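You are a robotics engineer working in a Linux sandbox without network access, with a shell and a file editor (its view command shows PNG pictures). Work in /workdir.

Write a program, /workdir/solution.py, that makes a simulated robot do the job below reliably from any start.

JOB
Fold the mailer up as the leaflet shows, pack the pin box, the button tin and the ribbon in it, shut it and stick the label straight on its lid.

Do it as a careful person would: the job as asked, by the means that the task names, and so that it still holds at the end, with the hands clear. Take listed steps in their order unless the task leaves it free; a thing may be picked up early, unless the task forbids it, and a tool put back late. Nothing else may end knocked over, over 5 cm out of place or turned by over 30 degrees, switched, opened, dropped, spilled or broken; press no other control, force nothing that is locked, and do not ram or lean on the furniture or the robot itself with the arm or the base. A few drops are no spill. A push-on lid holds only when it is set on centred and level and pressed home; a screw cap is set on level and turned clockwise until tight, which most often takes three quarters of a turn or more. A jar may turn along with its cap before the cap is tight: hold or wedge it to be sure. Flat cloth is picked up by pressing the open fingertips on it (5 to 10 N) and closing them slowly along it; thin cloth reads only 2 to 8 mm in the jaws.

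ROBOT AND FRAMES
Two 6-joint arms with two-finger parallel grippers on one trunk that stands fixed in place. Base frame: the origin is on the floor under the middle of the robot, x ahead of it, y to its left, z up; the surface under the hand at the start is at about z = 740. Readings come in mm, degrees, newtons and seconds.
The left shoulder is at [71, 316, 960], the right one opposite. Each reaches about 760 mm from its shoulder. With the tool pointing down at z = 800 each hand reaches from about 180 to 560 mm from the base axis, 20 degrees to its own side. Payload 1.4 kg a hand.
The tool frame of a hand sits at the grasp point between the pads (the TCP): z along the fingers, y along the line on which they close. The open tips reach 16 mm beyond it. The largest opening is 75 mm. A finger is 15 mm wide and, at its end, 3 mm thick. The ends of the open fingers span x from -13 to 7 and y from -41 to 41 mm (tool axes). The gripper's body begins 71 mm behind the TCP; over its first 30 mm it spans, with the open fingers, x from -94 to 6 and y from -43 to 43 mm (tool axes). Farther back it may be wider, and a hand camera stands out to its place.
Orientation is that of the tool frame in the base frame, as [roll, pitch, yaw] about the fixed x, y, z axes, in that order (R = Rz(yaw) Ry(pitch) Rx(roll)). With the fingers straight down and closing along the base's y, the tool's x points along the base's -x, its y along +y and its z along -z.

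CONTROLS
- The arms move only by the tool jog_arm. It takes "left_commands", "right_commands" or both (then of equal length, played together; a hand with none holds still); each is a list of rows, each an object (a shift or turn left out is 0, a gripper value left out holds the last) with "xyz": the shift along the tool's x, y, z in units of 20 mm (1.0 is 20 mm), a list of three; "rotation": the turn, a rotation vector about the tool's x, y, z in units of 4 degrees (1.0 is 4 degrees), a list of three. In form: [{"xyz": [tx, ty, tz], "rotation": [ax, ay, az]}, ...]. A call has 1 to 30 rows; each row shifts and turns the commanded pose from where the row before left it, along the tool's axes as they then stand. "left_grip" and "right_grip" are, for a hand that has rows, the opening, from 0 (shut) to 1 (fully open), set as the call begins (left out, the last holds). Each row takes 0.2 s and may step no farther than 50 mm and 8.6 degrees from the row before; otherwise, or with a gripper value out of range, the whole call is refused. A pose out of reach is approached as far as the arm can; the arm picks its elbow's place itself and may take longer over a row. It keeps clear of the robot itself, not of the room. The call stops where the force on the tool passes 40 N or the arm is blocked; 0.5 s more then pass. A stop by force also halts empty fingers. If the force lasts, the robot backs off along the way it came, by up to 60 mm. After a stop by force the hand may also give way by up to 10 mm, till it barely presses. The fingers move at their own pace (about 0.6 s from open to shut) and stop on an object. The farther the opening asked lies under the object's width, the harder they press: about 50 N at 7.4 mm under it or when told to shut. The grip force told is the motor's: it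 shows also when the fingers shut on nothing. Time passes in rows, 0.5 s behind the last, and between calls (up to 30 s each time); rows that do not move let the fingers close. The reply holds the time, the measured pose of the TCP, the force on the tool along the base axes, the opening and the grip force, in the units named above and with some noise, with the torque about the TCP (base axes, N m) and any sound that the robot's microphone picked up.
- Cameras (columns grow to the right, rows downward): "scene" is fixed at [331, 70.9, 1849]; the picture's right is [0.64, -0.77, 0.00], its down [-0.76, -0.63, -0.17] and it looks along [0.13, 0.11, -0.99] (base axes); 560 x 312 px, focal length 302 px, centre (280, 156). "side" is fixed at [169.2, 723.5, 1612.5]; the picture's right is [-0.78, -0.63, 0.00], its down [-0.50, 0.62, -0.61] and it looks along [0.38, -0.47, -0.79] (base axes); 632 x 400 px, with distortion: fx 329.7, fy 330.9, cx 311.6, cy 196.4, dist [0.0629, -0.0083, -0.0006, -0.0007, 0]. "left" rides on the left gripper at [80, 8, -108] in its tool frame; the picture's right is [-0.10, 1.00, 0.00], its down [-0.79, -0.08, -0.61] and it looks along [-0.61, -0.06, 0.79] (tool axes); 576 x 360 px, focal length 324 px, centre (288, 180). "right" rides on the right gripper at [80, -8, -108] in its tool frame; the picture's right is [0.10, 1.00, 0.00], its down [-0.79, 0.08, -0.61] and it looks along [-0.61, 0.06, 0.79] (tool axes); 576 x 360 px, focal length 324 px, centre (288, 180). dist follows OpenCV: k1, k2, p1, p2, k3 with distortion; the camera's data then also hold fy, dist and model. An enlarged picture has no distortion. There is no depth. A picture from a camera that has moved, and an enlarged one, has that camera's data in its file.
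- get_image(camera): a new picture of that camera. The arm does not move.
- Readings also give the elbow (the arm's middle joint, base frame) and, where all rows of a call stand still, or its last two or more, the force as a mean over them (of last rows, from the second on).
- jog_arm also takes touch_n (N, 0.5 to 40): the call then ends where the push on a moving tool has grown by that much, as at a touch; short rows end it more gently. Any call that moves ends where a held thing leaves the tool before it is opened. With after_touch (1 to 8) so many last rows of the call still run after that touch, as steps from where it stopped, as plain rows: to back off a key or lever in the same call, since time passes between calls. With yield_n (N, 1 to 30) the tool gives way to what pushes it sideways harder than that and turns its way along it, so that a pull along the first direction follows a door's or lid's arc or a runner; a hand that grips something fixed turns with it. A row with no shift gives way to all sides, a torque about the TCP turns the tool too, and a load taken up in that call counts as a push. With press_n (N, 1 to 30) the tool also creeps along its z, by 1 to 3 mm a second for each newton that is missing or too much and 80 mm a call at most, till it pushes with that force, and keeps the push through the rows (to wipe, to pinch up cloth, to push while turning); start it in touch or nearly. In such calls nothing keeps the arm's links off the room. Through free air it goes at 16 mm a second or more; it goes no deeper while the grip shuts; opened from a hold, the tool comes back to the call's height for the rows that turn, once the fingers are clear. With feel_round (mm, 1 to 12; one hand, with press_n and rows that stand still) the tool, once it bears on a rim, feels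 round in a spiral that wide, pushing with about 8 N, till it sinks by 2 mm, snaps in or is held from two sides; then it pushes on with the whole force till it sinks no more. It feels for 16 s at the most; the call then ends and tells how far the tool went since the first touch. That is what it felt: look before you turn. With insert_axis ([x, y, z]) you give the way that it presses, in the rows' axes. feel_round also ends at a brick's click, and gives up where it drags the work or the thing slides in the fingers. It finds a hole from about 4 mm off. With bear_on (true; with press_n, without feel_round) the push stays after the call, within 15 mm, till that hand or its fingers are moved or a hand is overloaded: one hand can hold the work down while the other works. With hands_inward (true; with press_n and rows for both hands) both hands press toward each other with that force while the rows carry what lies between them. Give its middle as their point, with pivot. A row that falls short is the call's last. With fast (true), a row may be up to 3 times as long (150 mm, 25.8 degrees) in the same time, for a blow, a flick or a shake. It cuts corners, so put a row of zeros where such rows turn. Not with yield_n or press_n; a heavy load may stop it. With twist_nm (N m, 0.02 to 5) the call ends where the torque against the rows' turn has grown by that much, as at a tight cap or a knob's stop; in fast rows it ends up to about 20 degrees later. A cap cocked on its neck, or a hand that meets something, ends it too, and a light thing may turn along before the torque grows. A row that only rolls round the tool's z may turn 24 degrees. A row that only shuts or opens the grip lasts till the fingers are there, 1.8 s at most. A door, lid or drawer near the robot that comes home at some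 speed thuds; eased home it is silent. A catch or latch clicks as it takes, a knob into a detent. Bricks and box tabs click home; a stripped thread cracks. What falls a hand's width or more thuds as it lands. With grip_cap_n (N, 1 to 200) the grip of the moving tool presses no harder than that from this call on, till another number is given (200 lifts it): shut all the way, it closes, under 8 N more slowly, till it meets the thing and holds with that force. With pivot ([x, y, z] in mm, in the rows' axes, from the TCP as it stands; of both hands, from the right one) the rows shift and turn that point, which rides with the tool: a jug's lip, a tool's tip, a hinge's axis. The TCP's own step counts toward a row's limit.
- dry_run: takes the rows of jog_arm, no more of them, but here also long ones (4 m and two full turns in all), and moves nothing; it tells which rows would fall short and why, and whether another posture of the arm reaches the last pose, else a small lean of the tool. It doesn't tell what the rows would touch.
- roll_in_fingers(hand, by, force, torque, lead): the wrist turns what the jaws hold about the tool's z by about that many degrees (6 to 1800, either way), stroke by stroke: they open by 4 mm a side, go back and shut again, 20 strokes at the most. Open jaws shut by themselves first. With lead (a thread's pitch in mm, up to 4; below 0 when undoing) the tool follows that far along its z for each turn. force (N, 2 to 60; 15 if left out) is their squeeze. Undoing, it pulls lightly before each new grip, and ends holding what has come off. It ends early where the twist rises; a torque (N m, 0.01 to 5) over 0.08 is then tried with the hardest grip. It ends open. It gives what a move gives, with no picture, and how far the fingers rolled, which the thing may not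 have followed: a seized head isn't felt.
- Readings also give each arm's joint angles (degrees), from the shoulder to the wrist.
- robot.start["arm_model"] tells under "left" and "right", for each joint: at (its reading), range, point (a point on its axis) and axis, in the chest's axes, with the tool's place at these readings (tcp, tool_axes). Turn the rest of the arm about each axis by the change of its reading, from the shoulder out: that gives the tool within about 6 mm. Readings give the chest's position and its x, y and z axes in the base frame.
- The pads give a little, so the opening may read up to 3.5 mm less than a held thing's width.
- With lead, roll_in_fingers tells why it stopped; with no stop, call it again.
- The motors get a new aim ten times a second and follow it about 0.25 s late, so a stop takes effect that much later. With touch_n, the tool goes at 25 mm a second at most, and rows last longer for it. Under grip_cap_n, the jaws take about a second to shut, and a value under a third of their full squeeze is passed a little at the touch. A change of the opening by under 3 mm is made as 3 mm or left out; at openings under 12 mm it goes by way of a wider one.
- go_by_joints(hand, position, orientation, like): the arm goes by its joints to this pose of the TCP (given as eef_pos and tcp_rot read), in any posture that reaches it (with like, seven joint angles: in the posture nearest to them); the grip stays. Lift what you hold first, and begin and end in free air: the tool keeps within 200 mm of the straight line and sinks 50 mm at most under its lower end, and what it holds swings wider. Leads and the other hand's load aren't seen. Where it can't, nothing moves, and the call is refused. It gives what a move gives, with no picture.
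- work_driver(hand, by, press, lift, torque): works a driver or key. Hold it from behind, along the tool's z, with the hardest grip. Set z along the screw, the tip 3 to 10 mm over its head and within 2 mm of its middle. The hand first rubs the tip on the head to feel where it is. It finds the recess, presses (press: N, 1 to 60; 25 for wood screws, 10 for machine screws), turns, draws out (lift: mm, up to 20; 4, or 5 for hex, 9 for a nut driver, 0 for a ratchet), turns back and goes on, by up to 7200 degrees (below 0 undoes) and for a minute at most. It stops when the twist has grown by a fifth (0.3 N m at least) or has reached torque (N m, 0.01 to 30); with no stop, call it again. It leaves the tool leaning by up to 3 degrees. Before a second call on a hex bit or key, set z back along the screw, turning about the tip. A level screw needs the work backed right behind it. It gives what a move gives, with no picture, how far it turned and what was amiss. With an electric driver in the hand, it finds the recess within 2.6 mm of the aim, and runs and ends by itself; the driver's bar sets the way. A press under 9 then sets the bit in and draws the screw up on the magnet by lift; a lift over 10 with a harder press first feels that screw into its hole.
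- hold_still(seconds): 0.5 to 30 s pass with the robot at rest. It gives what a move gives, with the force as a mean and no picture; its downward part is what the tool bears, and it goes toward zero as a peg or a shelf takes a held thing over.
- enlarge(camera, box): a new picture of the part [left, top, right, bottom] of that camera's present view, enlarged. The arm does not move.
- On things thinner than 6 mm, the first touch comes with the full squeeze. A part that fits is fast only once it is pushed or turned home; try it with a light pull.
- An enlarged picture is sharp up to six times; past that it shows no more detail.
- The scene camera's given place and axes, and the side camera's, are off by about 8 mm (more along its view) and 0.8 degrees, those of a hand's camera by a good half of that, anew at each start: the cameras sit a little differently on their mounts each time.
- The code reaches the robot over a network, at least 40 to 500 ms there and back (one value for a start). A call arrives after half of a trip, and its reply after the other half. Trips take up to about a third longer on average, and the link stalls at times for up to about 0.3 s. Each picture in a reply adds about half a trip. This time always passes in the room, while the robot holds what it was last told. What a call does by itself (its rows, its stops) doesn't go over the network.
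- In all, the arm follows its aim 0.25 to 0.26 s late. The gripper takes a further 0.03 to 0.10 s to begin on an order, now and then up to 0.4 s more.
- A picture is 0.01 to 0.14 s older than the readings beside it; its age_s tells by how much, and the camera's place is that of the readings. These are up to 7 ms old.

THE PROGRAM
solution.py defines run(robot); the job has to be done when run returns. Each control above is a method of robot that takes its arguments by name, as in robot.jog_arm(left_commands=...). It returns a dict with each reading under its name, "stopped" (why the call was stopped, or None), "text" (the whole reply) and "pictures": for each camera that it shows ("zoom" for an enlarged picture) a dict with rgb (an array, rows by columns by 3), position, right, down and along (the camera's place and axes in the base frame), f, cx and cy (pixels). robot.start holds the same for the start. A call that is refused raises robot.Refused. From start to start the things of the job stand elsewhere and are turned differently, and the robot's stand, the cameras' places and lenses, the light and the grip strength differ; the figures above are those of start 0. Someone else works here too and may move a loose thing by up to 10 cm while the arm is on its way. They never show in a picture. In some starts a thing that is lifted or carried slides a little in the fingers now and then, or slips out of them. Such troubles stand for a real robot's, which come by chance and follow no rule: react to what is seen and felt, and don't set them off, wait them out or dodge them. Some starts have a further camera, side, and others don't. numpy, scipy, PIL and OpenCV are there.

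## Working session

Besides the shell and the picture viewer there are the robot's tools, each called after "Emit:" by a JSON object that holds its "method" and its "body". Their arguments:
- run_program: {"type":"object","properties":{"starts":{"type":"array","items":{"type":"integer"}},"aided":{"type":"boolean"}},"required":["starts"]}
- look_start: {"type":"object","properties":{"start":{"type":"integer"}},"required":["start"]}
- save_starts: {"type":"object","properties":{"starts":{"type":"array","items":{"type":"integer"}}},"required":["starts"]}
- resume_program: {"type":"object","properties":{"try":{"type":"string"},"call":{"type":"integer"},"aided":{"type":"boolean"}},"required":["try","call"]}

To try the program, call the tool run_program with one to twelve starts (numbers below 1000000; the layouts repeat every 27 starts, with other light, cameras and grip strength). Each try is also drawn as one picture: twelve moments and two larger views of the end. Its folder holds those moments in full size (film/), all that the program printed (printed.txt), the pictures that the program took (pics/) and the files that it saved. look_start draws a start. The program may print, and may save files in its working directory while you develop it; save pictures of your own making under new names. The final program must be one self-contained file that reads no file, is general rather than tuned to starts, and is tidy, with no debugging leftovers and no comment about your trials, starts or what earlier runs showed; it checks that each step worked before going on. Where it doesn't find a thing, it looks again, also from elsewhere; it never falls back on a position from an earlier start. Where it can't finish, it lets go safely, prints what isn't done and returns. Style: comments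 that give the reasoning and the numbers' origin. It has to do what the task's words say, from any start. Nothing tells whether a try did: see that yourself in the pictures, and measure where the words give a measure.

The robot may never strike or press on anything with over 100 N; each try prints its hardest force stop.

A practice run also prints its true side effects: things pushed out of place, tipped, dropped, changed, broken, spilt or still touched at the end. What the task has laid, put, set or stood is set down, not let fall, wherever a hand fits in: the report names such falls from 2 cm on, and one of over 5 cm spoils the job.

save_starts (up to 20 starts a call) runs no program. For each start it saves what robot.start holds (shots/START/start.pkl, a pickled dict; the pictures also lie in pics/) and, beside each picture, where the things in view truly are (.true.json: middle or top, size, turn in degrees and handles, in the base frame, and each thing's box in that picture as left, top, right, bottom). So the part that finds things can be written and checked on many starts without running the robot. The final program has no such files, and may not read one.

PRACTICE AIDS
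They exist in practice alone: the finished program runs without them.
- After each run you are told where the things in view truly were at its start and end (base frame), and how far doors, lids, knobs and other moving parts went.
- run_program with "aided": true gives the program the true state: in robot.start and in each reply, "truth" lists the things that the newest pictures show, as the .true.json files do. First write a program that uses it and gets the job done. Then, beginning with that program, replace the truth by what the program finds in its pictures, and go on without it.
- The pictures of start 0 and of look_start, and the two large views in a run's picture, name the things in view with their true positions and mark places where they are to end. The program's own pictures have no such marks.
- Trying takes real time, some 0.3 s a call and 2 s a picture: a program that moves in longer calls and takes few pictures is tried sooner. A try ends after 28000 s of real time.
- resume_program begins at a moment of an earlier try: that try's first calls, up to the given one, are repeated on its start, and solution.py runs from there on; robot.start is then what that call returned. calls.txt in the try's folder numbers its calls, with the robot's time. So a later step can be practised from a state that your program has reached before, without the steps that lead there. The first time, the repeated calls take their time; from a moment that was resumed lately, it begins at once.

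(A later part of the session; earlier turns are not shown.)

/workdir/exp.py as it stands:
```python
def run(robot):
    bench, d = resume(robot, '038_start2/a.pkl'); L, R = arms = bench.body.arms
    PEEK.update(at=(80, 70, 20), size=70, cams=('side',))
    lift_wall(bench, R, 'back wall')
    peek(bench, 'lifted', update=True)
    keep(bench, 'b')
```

View /workdir/m1.png

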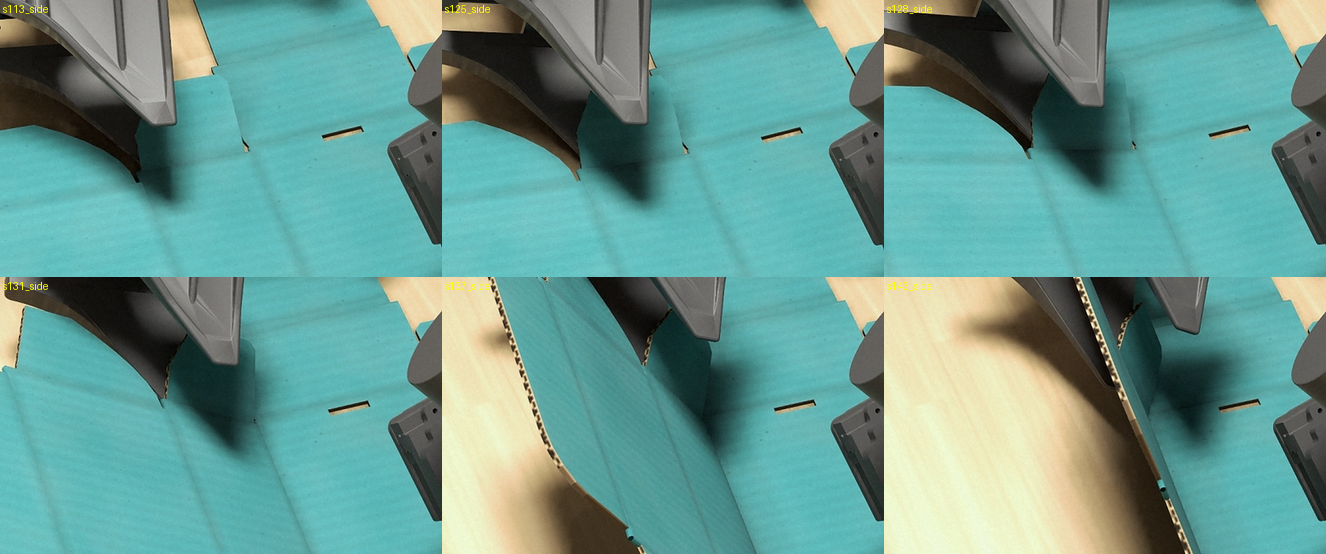

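```bash
cd /workdir && ls && wc -l src/*.py exp.py
```

```text
__pycache__
b.sh
dry.py
emodel.py
ex.py
exp.py
geo.py
lib.py
m1.png
m2.png
mont.py
outl.py
pics
pnp.py
rect.png
rect.py
rect2.py
runs
shots
show_true.py
solution.py
src
start0
stats.py
stiff.py
t.py
t_cal.py
t_fit.py
t_flex.py
t_hand.py
t_lay.py
tips.py
track.py
v.py
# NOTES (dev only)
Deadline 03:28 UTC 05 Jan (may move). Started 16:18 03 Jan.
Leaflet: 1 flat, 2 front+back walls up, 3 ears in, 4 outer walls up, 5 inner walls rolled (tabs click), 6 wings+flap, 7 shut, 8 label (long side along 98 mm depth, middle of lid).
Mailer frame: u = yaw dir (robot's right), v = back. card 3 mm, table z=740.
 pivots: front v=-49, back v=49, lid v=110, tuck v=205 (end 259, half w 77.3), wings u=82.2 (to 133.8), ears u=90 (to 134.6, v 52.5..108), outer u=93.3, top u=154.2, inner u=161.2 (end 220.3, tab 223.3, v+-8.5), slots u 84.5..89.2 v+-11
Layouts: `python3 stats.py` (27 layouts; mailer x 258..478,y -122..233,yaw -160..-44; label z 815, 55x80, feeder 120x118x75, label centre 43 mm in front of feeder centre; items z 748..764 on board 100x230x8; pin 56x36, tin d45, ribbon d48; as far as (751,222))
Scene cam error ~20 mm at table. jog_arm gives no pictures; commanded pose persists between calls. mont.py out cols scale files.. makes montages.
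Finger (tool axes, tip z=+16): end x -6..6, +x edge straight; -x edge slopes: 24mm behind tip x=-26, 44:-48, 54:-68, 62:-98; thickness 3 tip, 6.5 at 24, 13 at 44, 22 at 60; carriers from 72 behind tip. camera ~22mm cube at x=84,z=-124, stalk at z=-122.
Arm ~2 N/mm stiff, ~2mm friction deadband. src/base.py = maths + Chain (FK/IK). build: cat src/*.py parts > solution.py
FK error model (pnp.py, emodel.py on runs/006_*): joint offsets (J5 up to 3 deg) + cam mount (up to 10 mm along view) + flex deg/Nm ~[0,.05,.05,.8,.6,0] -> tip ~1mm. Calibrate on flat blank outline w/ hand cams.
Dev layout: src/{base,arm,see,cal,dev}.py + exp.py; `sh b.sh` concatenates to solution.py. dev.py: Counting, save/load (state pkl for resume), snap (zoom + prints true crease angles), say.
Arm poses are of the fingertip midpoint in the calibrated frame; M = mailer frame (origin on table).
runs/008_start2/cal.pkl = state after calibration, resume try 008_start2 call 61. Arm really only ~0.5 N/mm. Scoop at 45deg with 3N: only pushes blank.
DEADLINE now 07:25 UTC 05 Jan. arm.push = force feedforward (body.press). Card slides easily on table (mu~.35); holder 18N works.
Edge lift WORKS: finger inner face at 15deg from vertical, tip on table, push 4N toward hinge, then raise (friction).
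Wrist roll: right hand tool x (camera side) can point +u, -v and diagonals between/around, NOT -u or +v; left mirrored. `python3 dry.py` runs solution.py on a kinematic stand-in (reach check).
  224 src/arm.py
  156 src/base.py
   55 src/box.py
   57 src/cal.py
   80 src/dev.py
  199 src/fold.py
   96 src/mot0.py
   76 src/plan.py
  187 src/see.py
   59 src/shape.py
  186 src/work.py
    6 exp.py
 1381 total
```

```bash
cd /workdir && cat src/base.py src/arm.py
```

```text
import itertools

import numpy as np
import cv2
from scipy import ndimage
from scipy.optimize import least_squares
from scipy.spatial.transform import Rotation as Rot

X, Y, Z = np.eye(3)


class Trouble(Exception):
    """A step that could not be done; the text says which."""


# ---------------------------------------------------------------------------------------------- geometry

def vec(*a):
    return np.array(a, float)


def unit(a):
    a = np.asarray(a, float)
    return a / np.linalg.norm(a)


def sin(deg):
    return np.sin(np.radians(deg))


def cos(deg):
    return np.cos(np.radians(deg))


def heading(v):
    return np.degrees(np.arctan2(v[1], v[0]))


def wrap(deg, period=360):
    return (deg + period / 2) % period - period / 2


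def turn(axis, deg):
    return cv2.Rodrigues(unit(axis) * np.radians(deg))[0]


def rotvec(R):
    return Rot.from_matrix(R).as_rotvec()


def pose(p, R=np.eye(3)):
    T = np.eye(4)
    T[:3, :3], T[:3, 3] = R, p
    return T


def nudge(x):
    """A small pose change from six numbers: mm and a rotation vector in degrees."""
    return pose(x[:3], cv2.Rodrigues(np.radians(x[3:6]))[0])


def inv(T):
    return pose(-T[:3, :3].T @ T[:3, 3], T[:3, :3].T)


def apply(T, pts):
    return np.asarray(pts, float) @ T[:3, :3].T + T[:3, 3]


def shifted(T, by):
    return pose(T[:3, 3] + by, T[:3, :3])


def about(point, axis, deg):
    R = turn(axis, deg)
    return pose(point - R @ np.asarray(point, float), R)


def axes(z, x=None, y=None):
    """Tool axes with the fingers along z, and x or y as near as can be to the given one."""
    z = unit(z)
    x = np.cross(y, z) if x is None else np.asarray(x, float)
    x = unit(x - z * (z @ x))
    return np.column_stack([x, np.cross(z, x), z])


def between(A, B, t):
    R = A[:3, :3] @ cv2.Rodrigues(t * rotvec(A[:3, :3].T @ B[:3, :3]))[0]
    return pose(A[:3, 3] + t * (B[:3, 3] - A[:3, 3]), R)


def gap(A, B):
    return np.linalg.norm(A[:3, 3] - B[:3, 3]), np.degrees(np.linalg.norm(rotvec(A[:3, :3].T @ B[:3, :3])))


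def cross(a, b):
    """np.cross for rows of three, without its overhead."""
    return a[..., [1, 2, 0]] * b[..., [2, 0, 1]] - a[..., [2, 0, 1]] * b[..., [1, 2, 0]]


class Chain:
    """The arm's six joints, from robot.start["arm_model"] (its third entry is a dummy)."""
    REAL = [0, 1, 3, 4, 5, 6]
    # Rough masses (kg) of upper arm, forearm, the two wrist links and the gripper of an arm this size.
    MASS = np.triu(np.tile([1.2, 1.0, 0.45, 0.35, 0.6], (6, 1)), -1)

    def __init__(self, model, chest):
        self.q0 = np.array(model['at'])[self.REAL]
        self.axis = np.array([unit(a) for a in np.array(model['axis'])[self.REAL]])
        self.point = np.array(model['point'])[self.REAL] + chest
        self.lo, self.hi = np.array(model['range'])[self.REAL].T
        self.tool = pose(np.array(model['tcp']) + chest, Rot.from_matrix(np.array(model['tool_axes']).T).as_matrix())
        self.K = np.array([[[0, -a[2], a[1]], [a[2], 0, -a[0]], [-a[1], a[0], 0]] for a in self.axis])
        self.KK = self.K @ self.K

    def joints(self, q):
        """Tool pose, and each joint's axis and point, at these angles."""
        a = np.radians(q - self.q0)[:, None, None]
        Rs = np.eye(3) + np.sin(a) * self.K + (1 - np.cos(a)) * self.KK
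        R, t, ax, pt = np.eye(3), np.zeros(3), [], []
        for Ri, w, p in zip(Rs, self.axis, self.point):
            ax.append(R @ w)
            pt.append(R @ p + t)
            R = R @ Ri
            t = pt[-1] - R @ p
        return pose(t, R) @ self.tool, np.array(ax), np.array(pt)

    def fk(self, q):
        return self.joints(q)[0]

    def weight(self, q):
        """Torque of the arm's own weight on each joint (N m)."""
        T, ax, pt = self.joints(q)
        middles = np.vstack([(pt[1:4] + pt[2:5]) / 2, pt[5], apply(T, [-44, 0, -90])])
        lever = self.MASS @ middles - self.MASS.sum(1)[:, None] * pt
        return 9.81e-3 * (cross(lever, -Z) * ax).sum(1)

    def ik(self, T, q, lever=200):
        """Joint angles for T near q, and what is left of the error (mm; a turn counts at this lever)."""
        q, last = np.array(q, float), np.inf
        for i in range(40):
            F, ax, pt = self.joints(q)
            e = np.r_[T[:3, 3] - F[:3, 3], lever * cv2.Rodrigues(T[:3, :3] @ F[:3, :3].T)[0].ravel()]
            left = np.linalg.norm(e)
            if left < 0.05 or (i > 8 and left > 0.995 * last):
                break
            last = left
            J = np.vstack([cross(ax, F[:3, 3] - pt).T, lever * ax.T])
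            damp = lever ** 2 / 400 * np.eye(6)
            dq = np.degrees(np.linalg.solve(J.T @ J + damp, J.T @ e))
            pinned = ((q <= self.lo) & (dq < 0)) | ((q >= self.hi) & (dq > 0))
            if pinned.any():
                J[:, pinned] = 0
                dq = np.degrees(np.linalg.solve(J.T @ J + damp, J.T @ e))
            q = np.clip(q + dq * min(1, 25 / (np.abs(dq).max() + 1e-9)), self.lo, self.hi)
        return q, left


# ---------------------------------------------------------------------------------------------- the arms

TIP = 16.0                                      # the fingertips lie this far beyond the TCP
FLEX = vec(0, 0.05, 0.05, 0.75, 0.55, 0)        # degrees that each joint sags, unseen by its motor, per N m of weight
GIVE = vec(0.06, 0.06, 0.06, 0.42, 0.42, 0.42)  # the same per N m of push, from pressing a fingertip on the table
STICK = vec(0.28, 0.65, 0.45, 0.38, 0.40, 0.45)  # degrees by which friction lets each joint trail its aim
STIFF = vec(80, 80, 80, 10, 10, 10)             # N m per radian between a joint and its aim


class Arm:
    """One arm. Poses are those of the point between the fingertips, where it truly is (see calibrate)."""

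    def __init__(self, name, start):
        self.name = name
        self.side = 1 if name == 'right' else -1
        self.chain = Chain(start['arm_model'][name], np.array(start['chest position']))
        self.offset = np.zeros(6)               # error of each motor's zero, degrees
        self.read(start)
        self.mount = inv(self.reading) @ Picture(start['pictures'][name]).T
        self.grip = 1.0
        self.contact = np.zeros(3)              # where the hand pushes, from between the fingertips in tool axes
        self.resync()

    def read(self, reply):
        n = self.name
        self.reading = pose(reply[n + '_eef_pos'], Rot.from_euler('xyz', reply[n + '_tcp_rot'], degrees=True).as_matrix())
        self.q = self.chain.ik(self.reading, np.array(reply[n + '_joint angles'])[Chain.REAL])[0]
        self.force = np.array(reply.get(n + '_mean force', reply[n + '_force']))
        self.width = reply[n + '_width']

    def resync(self):
        """The robot takes its present pose as its aim at the start and after a stop."""
        self.sent, self.aim_q, self.lead = self.reading.copy(), self.q.copy(), np.zeros(6)
        self.wanted = self.q.copy()
        self.push = np.zeros(3)                 # force that the fingertips are to put on what they touch, N

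    def bend(self, q):
        return self.offset + FLEX * self.chain.weight(q)

    def tool(self, q):
        return self.chain.fk(q + self.bend(q))

    def tips(self, q):
        return self.tool(q) @ pose(TIP * Z)

    @property
    def torque(self):
        """What the joints put on the things touched, from how far they trail their aims (N m)."""
        return STIFF * np.radians(self.wanted - self.q)

    @property
    def felt(self):
        """The force that the fingertip puts on what it touches. The joints with the least friction count most."""
        T, ax, pt = self.chain.joints(self.q)
        doubt = STIFF * np.radians(STICK)
        return np.linalg.lstsq(cross(ax, apply(T, TIP * Z + self.contact) - pt) / 1000 / doubt[:, None], self.torque / doubt, rcond=None)[0]

    @property
    def now(self):
        return self.tips(self.q - GIVE * self.torque)

    @property
    def aim(self):
        return self.tips(self.aim_q)

    def follow(self, T, q, lever=200):
        """Motor angles near q that put the fingertips at T, and the error left."""
        true, left = self.chain.ik(T @ pose(-TIP * Z), q + self.bend(q), lever)
        return true - self.bend(true - self.offset), left

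    def solve(self, T):
        """As follow, but from any posture; joints at their very ends count as error."""
        best = None
        for seed in [self.aim_q] + [vec(self.aim_q[0], 30, 85, 35, 90, roll) for roll in (0, 85, -85)]:
            q, left = self.follow(T, seed)
            left += max(0, 1.5 - self.room(q))
            if best is None or left < best[1]:
                best = q, left
            if left < 0.5:
                break
        return best

    def room(self, q):
        return np.min(np.r_[q - self.chain.lo, self.chain.hi - q])

    def path(self, way, mm, deg):
        """Motor angles, row by row, along straight lines through the poses of way."""
        out, A, q = [], self.aim, self.aim_q
        for B in way:
            d, a = gap(A, B)
            n = max(1, int(np.ceil(max(d / mm, a / deg) - 1e-6)))
            for i in range(n):
                q, left = self.follow(between(A, B, (i + 1) / n), q)
                if left > 6:
                    raise Trouble(f'the {self.name} arm cannot reach {B[:3, 3].round()}')
                out.append(q)
            A = B
        return out

    def row(self, q, fast=False):
        """The jog row toward q. Each joint is aimed ahead by its friction, in the way that it last moved."""
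        if len(q) > 6:
            q, self.push = q[:6], q[6:]
        self.lead = np.clip(self.lead + 6 * (q - self.aim_q), -STICK, STICK)
        self.aim_q = q
        return self.send(fast)

    def strained(self, q, push, contact):
        """The angles to aim the soft joints at, so that they stand at q and push with that force."""
        T, ax, pt = self.chain.joints(q)
        return q + cross(ax, apply(T, TIP * Z + contact) - pt) @ push / 1000 * (np.degrees(1 / STIFF) + GIVE)

    def send(self, fast=False):
        self.wanted = self.strained(self.aim_q, self.push, self.contact)
        T = self.chain.fk(np.clip(self.wanted + self.lead, self.chain.lo + 0.3, self.chain.hi - 0.3))
        d, a = gap(self.sent, T)
        T = between(self.sent, T, min(1, (3 if fast else 1) / max(d / 49.5, a / 8.5, 0.1)))
        D, self.sent = inv(self.sent) @ T, T
        return {'xyz': (D[:3, 3] / 20).tolist(), 'rotation': (np.degrees(rotvec(D[:3, :3])) / 4).tolist()}


class Body:
    """Both arms and the cameras."""

    def __init__(self, robot):
        self.robot = robot
        self.left, self.right = Arm('left', robot.start), Arm('right', robot.start)
        self.arms = (self.left, self.right)
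        self.heard = ''

    def other(self, arm):
        return self.left if arm is self.right else self.right

    def take(self, reply):
        for arm in self.arms:
            arm.read(reply)
        self.heard += ''.join(line for line in reply['text'].splitlines() if 'sound' in line.lower())
        return reply

    def play(self, paths, **options):
        """Run the paths {arm: motor angles} together; False if the robot stopped on the way."""
        n = max(map(len, paths.values()))
        for first in range(0, n, 30):
            args = dict(options)
            for arm, path in paths.items():
                args[arm.name + '_commands'] = [arm.row(path[min(i, len(path) - 1)], options.get('fast')) for i in range(first, min(n, first + 30))]
                args[arm.name + '_grip'] = arm.grip
            reply = self.take(self.robot.jog_arm(**args))
            if reply['stopped'] or 'out of reach' in reply['text']:
                for arm in self.arms if reply['stopped'] else paths:
                    arm.resync()
                raise Trouble('an arm was stopped on its way')
        return True

    def move(self, arm, *way, mm=25, deg=6, **options):
        return self.play({arm: arm.path(way, mm, deg)}, **options)

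    def shift(self, arm, by, **options):
        return self.move(arm, shifted(arm.aim, by), **options)

    def rise(self, arm, height):
        """Straight up to this height over the table; where a joint ends, the wrist leans instead."""
        T, path = arm.aim, [arm.aim_q]
        for z in np.arange(T[2, 3] + 25, TABLE + height + 25, 25):
            path.append(arm.follow(shifted(T, (min(z, TABLE + height) - T[2, 3]) * Z), path[-1], lever=40)[0])
        return len(path) == 1 or self.play({arm: path[1:]})

    def press(self, arm, force, rows=4):
        """Ease the push of the fingertips over to this force (a vector, N)."""
        start, out = arm.push, []
        for t in np.arange(1, rows + 1) / rows:
            arm.push = start + t * (force - start)
            out.append(arm.send())
        self.take(self.robot.jog_arm(**{arm.name + '_commands': out}))

    def set_grip(self, arm, width, **options):
        arm.grip = float(np.clip(width / 75, 0, 1))
        self.play({arm: [arm.aim_q] * 4}, **options)

    def wait(self, seconds=0.5):
        self.take(self.robot.hold_still(seconds=seconds))

    def settle(self, *arms, within=0.8):
        """In free air: work off what friction has left between the fingertips and their aim."""
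        for _ in range(5):
            off = [arm for arm in arms if gap(arm.now, arm.aim)[0] > within]
            if not off:
                return
            for arm in off:
                miss = arm.aim_q - arm.q
                back = (miss * arm.lead < 0) & (np.abs(miss) > 0.07)
                arm.lead = np.clip(np.where(back, 0.8 * STICK * np.sign(miss), arm.lead + miss), -2.5, 2.5)
            self.take(self.robot.jog_arm(**{arm.name + '_commands': [arm.send(), {}] for arm in off}))

    def swing(self, arm, T):
        """Rows to T through free air: the fingertips go straight, and the wrist turns the way its joints allow."""
        q1, left = arm.solve(T)
        if left > 6:
            raise Trouble(f'the {arm.name} arm cannot reach {T[:3, 3].round()}')
        q0, p0, p1 = arm.aim_q, arm.aim[:3, 3], T[:3, 3]
        n = int(max(np.linalg.norm(p1 - p0) / 32, np.abs(q1 - q0).max() / 5.5, gap(arm.aim, T)[1] / 6)) + 1
        out = []
        for t in np.arange(1, n + 1) / n:
            q = q0 + t * (q1 - q0)
            straight, left = arm.follow(pose(p0 + t * (p1 - p0), arm.tips(q)[:3, :3]), q)
            out.append(straight if left < 30 else q)
        return out + [q1]

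    def fly(self, arm, T):
        return self.play({arm: self.swing(arm, T)})

    def look(self, camera, box=None):
        """A new picture; that of a hand camera carries the calibrated place of its camera."""
        arm = {'left': self.left, 'right': self.right}.get(camera)
        if box is None:
            pic = Picture(self.robot.get_image(camera=camera)['pictures'][camera])
        else:
            pic = Picture(self.robot.enlarge(camera=camera, box=[int(round(b)) for b in box])['pictures']['zoom'])
        if arm:
            pic.q = arm.q.copy()
            pic.T = arm.tool(arm.q) @ arm.mount
        return pic
```

```bash
cd /workdir && cat src/shape.py src/box.py src/plan.py src/work.py
```

```text
# ---------------------------------------------------------------------------------------------- room that an arm takes
# Measured from pictures of one hand taken by the other. Tool axes, from the fingertips, in mm.

FINGER_BACK = vec(0, 24, 44, 55, 68)        # distance behind the tip,
FINGER_HEEL = vec(-6, -26, -48, -62, -94)   # where its sloping edge lies there (the straight one is at x = 6),
FINGER_THICK = vec(3, 6.5, 12, 16, 22)      # and how thick it is
PLATE = np.array([[x, y, z] for x in (-94, -44, 6) for y in (-43, 0, 43) for z in (-87, -104)])
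LENS = vec(85, 0, -133)
AXLE = vec(-44, 0, -133)                    # the last joint's axis, where the camera's stalk sits on it
WRIST = vec(-44, 0, -182)


def outside(*beyond):
    """Distance from a solid, given how far points lie beyond each of its faces; below zero inside."""
    b = np.array(beyond)
    return np.sqrt((np.maximum(b, 0) ** 2).sum(0)) + np.minimum(b.max(0), 0)


class Shape:
    """An arm in one posture: wedges for the fingers, a slab for their rails and balls for the rest."""

    def __init__(self, arm, q, width):
        T, _, joint = arm.chain.joints(q + arm.offset)
        self.T, self.width = T @ pose(TIP * Z), width
        lens, axle, wrist = apply(self.T, [LENS - 8 * arm.side * Y, AXLE, WRIST])
        runs = [(lens, lens, 1, 17), (axle, lens, 8, 7), (axle, wrist, 3, 33), (joint[4], 1.35 * joint[4] - 0.35 * wrist, 2, 39),
                (joint[3], joint[3], 1, 44), (joint[3], joint[2], 7, 36), (joint[2], joint[1], 5, 42)]
        self.balls = np.vstack([np.linspace(a, b, n) for a, b, n, _ in runs])
        self.radii = np.concatenate([np.full(n, r) for _, _, n, r in runs])

    def corners(self):
        fingers = [np.c_[x + 0 * FINGER_BACK, s * (self.width / 2 + FINGER_THICK), -FINGER_BACK] for x in (FINGER_HEEL, 6) for s in (1, -1)]
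        return apply(self.T, np.vstack(fingers + [PLATE]))

    def from_fingers(self, pts):
        x, y, z = apply(inv(self.T), pts).T
        y = np.abs(y) - self.width / 2
        return outside(np.maximum(-y, y - np.interp(-z, FINGER_BACK, FINGER_THICK)), np.maximum(z, -87 - z),
                       np.maximum(x - 6, 0.65 * (np.interp(-z, FINGER_BACK, FINGER_HEEL) - x)))

    def from_rest(self, pts):
        x, y, z = apply(inv(self.T), pts).T
        balls = np.sqrt(np.maximum((pts ** 2).sum(1)[:, None] + (self.balls ** 2).sum(1) - 2 * pts @ self.balls.T, 0)) - self.radii
        return np.minimum(outside(np.abs(x + 44) - 50, np.abs(y) - 43, np.abs(z + 95.5) - 8.5), balls.min(1))

    def points(self):
        corners = self.corners()
        return np.vstack([corners, self.balls]), np.r_[np.zeros(len(corners)), self.radii]

    def from_arm(self, other):
        return min((np.minimum(a.from_fingers(pts), a.from_rest(pts)) - radii).min()
                   for a, (pts, radii) in ((self, other.points()), (other, self.points())))

    def from_trunk(self):
        """The trunk's front and top, as found with dry runs."""
        pts, radii = self.points()
        return (outside(pts[:, 0] - 170, pts[:, 2] - 865) - radii).min()


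# ---------------------------------------------------------------------------------------------- the mailer

def rectangle(u0, u1, v0, v1):
    return [(u0, v0), (u1, v0), (u1, v1), (u0, v1)]


class Panel:
    """A stiff piece of the blank. It hangs on its parent by a crease that lies `at` mm along `out`."""

    def __init__(self, parent, out, at, shape):
        self.parent, self.out, self.at = parent, out, at
        self.hinge, self.axis = at * out + CARD / 2 * Z, np.cross(out, Z)
        self.shape = np.c_[shape, np.full(len(shape), CARD / 2)]
        self.length = np.ptp(self.shape @ self.axis)
        rim = [np.linspace(a, b, int(np.linalg.norm(b - a) / 5) + 1, endpoint=False) for a, b in zip(self.shape, np.roll(self.shape, -1, 0))]
        lo, hi = self.shape.min(0), self.shape.max(0)
        grid = [(u, v, CARD / 2) for u in np.arange(lo[0] + 6, hi[0], 8) for v in np.arange(lo[1] + 6, hi[1], 8)
                if cv2.pointPolygonTest(np.float32(shape), (u, v), True) > 3]
        self.points = np.vstack(rim + [np.reshape(grid, (-1, 3))])


def cut_panels():
    panels = {'floor': Panel(None, Y, 0, rectangle(-93.3, 93.3, -49, 49)),
              'front wall': Panel('floor', -Y, 49, mirrored(FRONT[1:] + [(90.5, -49)])),
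              'back wall': Panel('floor', Y, 49, rectangle(-90.5, 90.5, 49, 110.3)),
              'lid': Panel('back wall', Y, 110, rectangle(-82.6, 82.6, 110, 205)),
              'tuck flap': Panel('lid', Y, 205, mirrored(FLAP))}
    for name, s in (('right', 1), ('left', -1)):
        for part, parent, at, shape in (('front ear', 'front wall', 90, np.array(EAR) * [1, -1]), ('back ear', 'back wall', 90, EAR),
                                        ('lid wing', 'lid', 82.2, WING), ('outer wall', 'floor', 93.3, rectangle(93.3, 154.2, -50, 50)),
                                        ('wall top', name + ' outer wall', 154.2, rectangle(154.2, 161.2, -46.2, 46.2)),
                                        ('inner wall', name + ' wall top', 161.2, [(161.2, -46), (220.2, -43.2), (220.2, 43.2), (161.2, 46)])):
            panels[f'{name} {part}'] = Panel(parent, s * X, at, np.array(shape) * [s, 1])
    return panels


PANELS = cut_panels()


class Mailer:
    """Where the mailer stands (M) and how far each crease is folded, in degrees."""

    def __init__(self, M, angles=None):
        self.M, self.angles = M, dict(dict.fromkeys(PANELS, 0.0), **(angles or {}))
        self.frames = {}
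        for name, panel in PANELS.items():
            self.frames[name] = self.frames[panel.parent] @ about(panel.hinge, panel.axis, self.angles[name]) if panel.parent else M

    def folded(self, angles):
        return Mailer(self.M, {**self.angles, **angles}) if angles else self

    def points(self, names):
        return np.vstack([np.empty((0, 3))] + [apply(self.frames[n], PANELS[n].points) for n in names])


# ---------------------------------------------------------------------------------------------- keeping clear

class Space:
    """What one arm has to keep clear of. Its fingers, but nothing else of it, may meet the panels named in touch."""

    def __init__(self, things, mailer, touch=(), other=None):
        self.things, self.other = things, other
        # Card that lies flat counts as table.
        self.card, self.touched = (pts[pts[:, 2] > TABLE + 5] for pts in map(mailer.points, (set(PANELS) - set(touch), touch)))

    def margins(self, shape):
        """Room to spare in mm, beyond what the errors of each kind of obstacle call for."""
        pts, radii = shape.points()
        behind = (shape.T[:3, 3] - pts) @ shape.T[:3, 2]
        out = {'trunk': shape.from_trunk() - 3, 'table': (pts[:, 2] - radii - TABLE + np.interp(behind, [0, 70], [12, -3])).min()}
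        if self.other:
            out['arm'] = shape.from_arm(self.other) - 8
        if len(self.things):
            out['things'] = min(shape.from_fingers(self.things).min(), shape.from_rest(self.things).min()) - 10
        if len(self.card):
            out['card'] = min(shape.from_fingers(self.card).min() - 1, shape.from_rest(self.card).min() - 4)
        if len(self.touched):
            out['touched'] = shape.from_rest(self.touched).min() - 2
        return out

    def route(self, arm, goal, *widths):
        """Motor angles from the arm's aim to the goal: two random trees are grown till they meet, then cut short."""
        start, rng = arm.aim_q, np.random.default_rng(0)

        def spare_at(q):
            return min(self.margins(Shape(arm, q, widths[int(sweep(q - start) > sweep(q - goal))])).values())

        ends = [(q, min(spare_at(q), WIDE_BERTH) - 2) for q in (start, goal)]

        def free(a, b):
            n = int(sweep(b - a) / 12) + 1
            for i in rng.permutation(n):
                q = a + (b - a) * (i + 1) / n
                if spare_at(q) < min([WIDE_BERTH] + [spare + 0.08 * sweep(q - end) for end, spare in ends]):
                    return False
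            return True

        trees, way = ([[start]], [[goal]]), [start, goal] if free(start, goal) else None
        for attempt in range(1500):
            if way:
                break
            mine, theirs = trees[attempt % 2], trees[1 - attempt % 2]
            # Less of the second and third joints lifts the hand, and above the work there is mostly room.
            wish = start + (goal - start) * rng.uniform() + rng.normal(vec(0, -12, -8, 0, 0, 0), vec(20, 15, 20, 25, 25, 30))
            wish = np.clip(wish, arm.chain.lo + 4, arm.chain.hi - 4)
            branch = min(mine, key=lambda b: sweep(wish - b[-1]))
            q = branch[-1] + (wish - branch[-1]) * min(1, rng.uniform(30, 160) / sweep(wish - branch[-1]))
            if free(branch[-1], q):
                mine.append(branch + [q])
                link = min(theirs, key=lambda b: sweep(q - b[-1]))
                if free(q, link[-1]):
                    way = (mine[-1] + link[::-1])[::-1 if attempt % 2 else 1]
        if not way:
            raise Trouble(f'the {arm.name} arm finds no clear way')
        rows, i = [], 0
        while i < len(way) - 1:
            j = next(j for j in range(len(way) - 1, i, -1) if j == i + 1 or free(way[i], way[j]))
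            n = int(max(sweep(way[j] - way[i]) / 36, np.abs(way[j] - way[i])[[0, 3, 4, 5]].sum() / 9)) + 1
            rows += list(np.linspace(way[i], way[j], n + 1)[1:])
            i = j
        return rows


WIDE_BERTH = 20


def sweep(dq):
    """About how far the hand moves, in mm, when the joints turn by dq."""
    return np.linalg.norm(dq * vec(7, 7, 6, 4.5, 3.3, 2.2))


# ---------------------------------------------------------------------------------------------- strokes
# A stroke is written for the mailer's right side, in its frame, and mirrored for the left. Each comes in several
# variants (mostly ways to lean the hand), and the one is taken that the arm reaches with the most room.

def lean(toward, tilt, camera):
    """Tool axes: fingers down, the camera's side at one heading, and then the hand leaned toward another."""
    return turn(vec(-sin(toward), cos(toward), 0), tilt) @ axes(-Z, x=vec(cos(camera), sin(camera), 0))


class Key:
    """One moment of a stroke. The inner face of one fingertip (finger: its side of the tool's y) is at point."""

    def __init__(self, point, R, width, finger=0, push=(0, 0, 0), angles=None):
        self.point, self.R, self.width, self.finger, self.push, self.angles = vec(*point), R, width, finger, vec(*push), angles or {}

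    def moved(self, by, **changes):
        key = Key(self.point + by, self.R, self.width, self.finger, self.push, self.angles)
        key.__dict__.update(changes)
        return key

    def back(self, mm):
        return self.moved(-mm * self.R[:, 2], push=0 * Z)

    def placed(self, M, side):
        """The pose between the fingertips, the push, and where on the tool that acts."""
        flip, contact = vec(side, 1, 1), self.finger * self.width / 2 * Y
        T = pose(flip * (self.point - self.R @ contact), flip[:, None] * self.R * vec(1, side, 1))
        return M @ T, M[:3, :3] @ (flip * self.push), side * contact


class Stroke:
    """A variant of a stroke for one arm. make(**how) gives its keys; cost ranks it among the others."""

    def __init__(self, arm, side, make, how, cost, touch):
        self.arm, self.side, self.make, self.how, self.cost, self.touch = arm, side, make, how, cost, touch
        self.shapes, self.why = None, {}

    @property
    def keys(self):
        return self.make(**self.how)


def variants(arms, make, touch, side=None, **ranges):
    """Strokes for all combinations of the ranges {name: {value: cost}}, the cheapest first."""
    out = [Stroke(arm, side or arm.side, make, dict(zip(ranges, values)), sum(r[v] for r, v in zip(ranges.values(), values)), touch)
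           for arm in arms for values in itertools.product(*ranges.values())]
    return sorted(out, key=lambda stroke: stroke.cost)


def around(best, step, below, above, cost=1.0):
    return {best + i * step: cost * abs(i) ** 1.3 for i in range(-below, above + 1)}


def crowding(spare):
    """Cost of having little room: none from 10 mm on, and steep where the model shows a touch."""
    return 0.4 * max(0, 10 - spare) + 2 * max(0, -spare)


class Bench:
    """The robot, the mailer and the things around it."""

    def __init__(self, body, mailer, things):
        self.body, self.mailer, self.things = body, mailer, things

    def shape(self, arm):
        return Shape(arm, arm.aim_q, 75 * arm.grip)

    def examine(self, stroke, least):
        """Find the stroke's postures and the room that they leave; give up once it is under least."""
        arm, stroke.shapes, stroke.why, q = stroke.arm, [], {}, None
        for key in stroke.keys:
            T, push, contact = key.placed(self.mailer.M, stroke.side)
            q, left = arm.solve(T) if q is None else arm.follow(T, q)
            found = {'reach': 2 * arm.room(q) - 3 - 3 * left}
            if found['reach'] >= least and np.linalg.norm(push) > 2:
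                # The robot checks the posture that it is aimed at, which under a push lies far from the true one.
                aimed = arm.strained(q, push, contact)
                stroke.shapes.append(Shape(arm, aimed - arm.offset, key.width))
                found['aim'] = min(stroke.shapes[-1].from_trunk() - 8, 2 * arm.room(aimed))
            if min(found.values()) >= least:
                stroke.shapes.append(Shape(arm, q, key.width))
                found.update(Space(self.things, self.mailer.folded(key.angles), stroke.touch).margins(stroke.shapes[-1]))
            stroke.why = {name: min(found.get(name, 99), stroke.why.get(name, 99)) for name in {*found, *stroke.why}}
            if min(found.values()) < least:
                break
        return min(stroke.why.values())

    def ranked(self, strokes, beside=(), count=1):
        """The best few of the strokes, with their scores, while the other arm passes through the shapes beside."""
        found = []
        for stroke in strokes:
            limit = found[count - 1][0] if len(found) >= count else 40
            if stroke.cost >= limit:
                break
            least = max(-8, np.interp(limit - stroke.cost, [0, 4, 52], [10, 0, -20]))
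            spare = self.examine(stroke, least)
            for other in beside:
                if spare >= least:
                    stroke.why['arm'] = min([shape.from_arm(other) - 8 for shape in stroke.shapes] + [stroke.why.get('arm', 99)])
                    spare = min(spare, stroke.why['arm'])
            if spare >= least:
                found = sorted(found + [(stroke.cost + crowding(spare), stroke)], key=lambda pair: pair[0])
        return found[:count]

    def choose(self, strokes, what, beside=()):
        found = self.ranked(strokes, beside)
        if not found:
            note('FAILED ' + what, *strokes[:4])
            raise Trouble(f'no hand has room to {what}')
        note(what, found[0][1])
        return found[0][1]

    def choose_pair(self, strokes, helpers, what):
        """A stroke, and one of helpers(stroke) for the other hand."""
        best = None
        for score, stroke in self.ranked(strokes, count=5):
            if best and score >= best[0] - 1:
                break
            for extra, helper in self.ranked(helpers(stroke), stroke.shapes):
                if not best or score + extra < best[0]:
                    best = score + extra, stroke, helper
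        if not best:
            note('FAILED ' + what, *strokes[:4])
            raise Trouble(f'the hands have no room to {what}')
        note(what, *best[1:])
        return best[1:]

    def travel(self, arm, T, width):
        """Through free air to T, clear of everything known; the jaws go to width on the way."""
        q, left = arm.solve(T)
        if left > 6:
            raise Trouble(f'the {arm.name} arm cannot reach {T[:3, 3].round()}')
        space = Space(self.things, self.mailer, other=self.shape(self.body.other(arm)))
        rows = space.route(arm, q, 75 * arm.grip, width)
        if abs(width - 75 * arm.grip) > 1 and len(rows) > 1:
            self.body.play({arm: rows[:len(rows) // 2]})
            rows = rows[len(rows) // 2:]
        arm.grip = width / 75
        self.body.play({arm: rows}, grip_cap_n=200)

    def rest(self, *arms):
        """High and to its own side, where an arm hides little of the table."""
        for arm in arms:
            T = pose(vec(200, -arm.side * 470, 1000), axes(-Z, x=-X))
            if gap(T, arm.aim)[0] > 20:
                self.travel(arm, T, 75 * arm.grip)

    def begin(self, stroke, alone=False):
        """To the stroke's first key. The other arm, if it has nothing to do, makes room."""
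        other = self.body.other(stroke.arm)
        if alone and min(shape.from_arm(self.shape(other)) for shape in stroke.shapes) < 40:
            self.rest(other)
        key = stroke.keys[0]
        self.travel(stroke.arm, key.placed(self.mailer.M, stroke.side)[0], key.width)

    def rows(self, stroke, keys, mm, deg):
        arm = stroke.arm
        out, A, q, push = [], arm.aim, arm.aim_q, arm.push
        for key in keys:
            B, next_push, arm.contact = key.placed(self.mailer.M, stroke.side)
            d, a = gap(A, B)
            n = int(max(d / mm, a / deg, np.linalg.norm(next_push - push) / 5) * 0.999) + 1
            for t in np.arange(1, n + 1) / n:
                q, left = arm.follow(between(A, B, t), q)
                if left > 8:
                    raise Trouble(f'the {arm.name} arm cannot reach {B[:3, 3].round()}')
                out.append(np.r_[q, push + t * (next_push - push)])
            A, push = B, next_push
        return out

    def go(self, stroke, *keys, mm=15, deg=6, squeeze=0, **options):
        """Along straight lines through the keys, with the jaws as the first has them."""
        stroke.arm.grip = max(0, keys[0].width - squeeze) / 75
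        self.body.play({stroke.arm: self.rows(stroke, keys, mm, deg)}, **options)

    def poise(self, stroke, *keys):
        """As go, but ending in free air and as exactly as the joints allow."""
        self.go(stroke, *keys)
        self.body.settle(stroke.arm)

    def fingertip(self, stroke, finger=0):
        """Where a fingertip is, in the stroke's own frame."""
        p = apply(stroke.arm.now, stroke.side * finger * stroke.arm.width / 2 * Y)
        return apply(inv(self.mailer.M), p) * vec(stroke.side, 1, 1)
```

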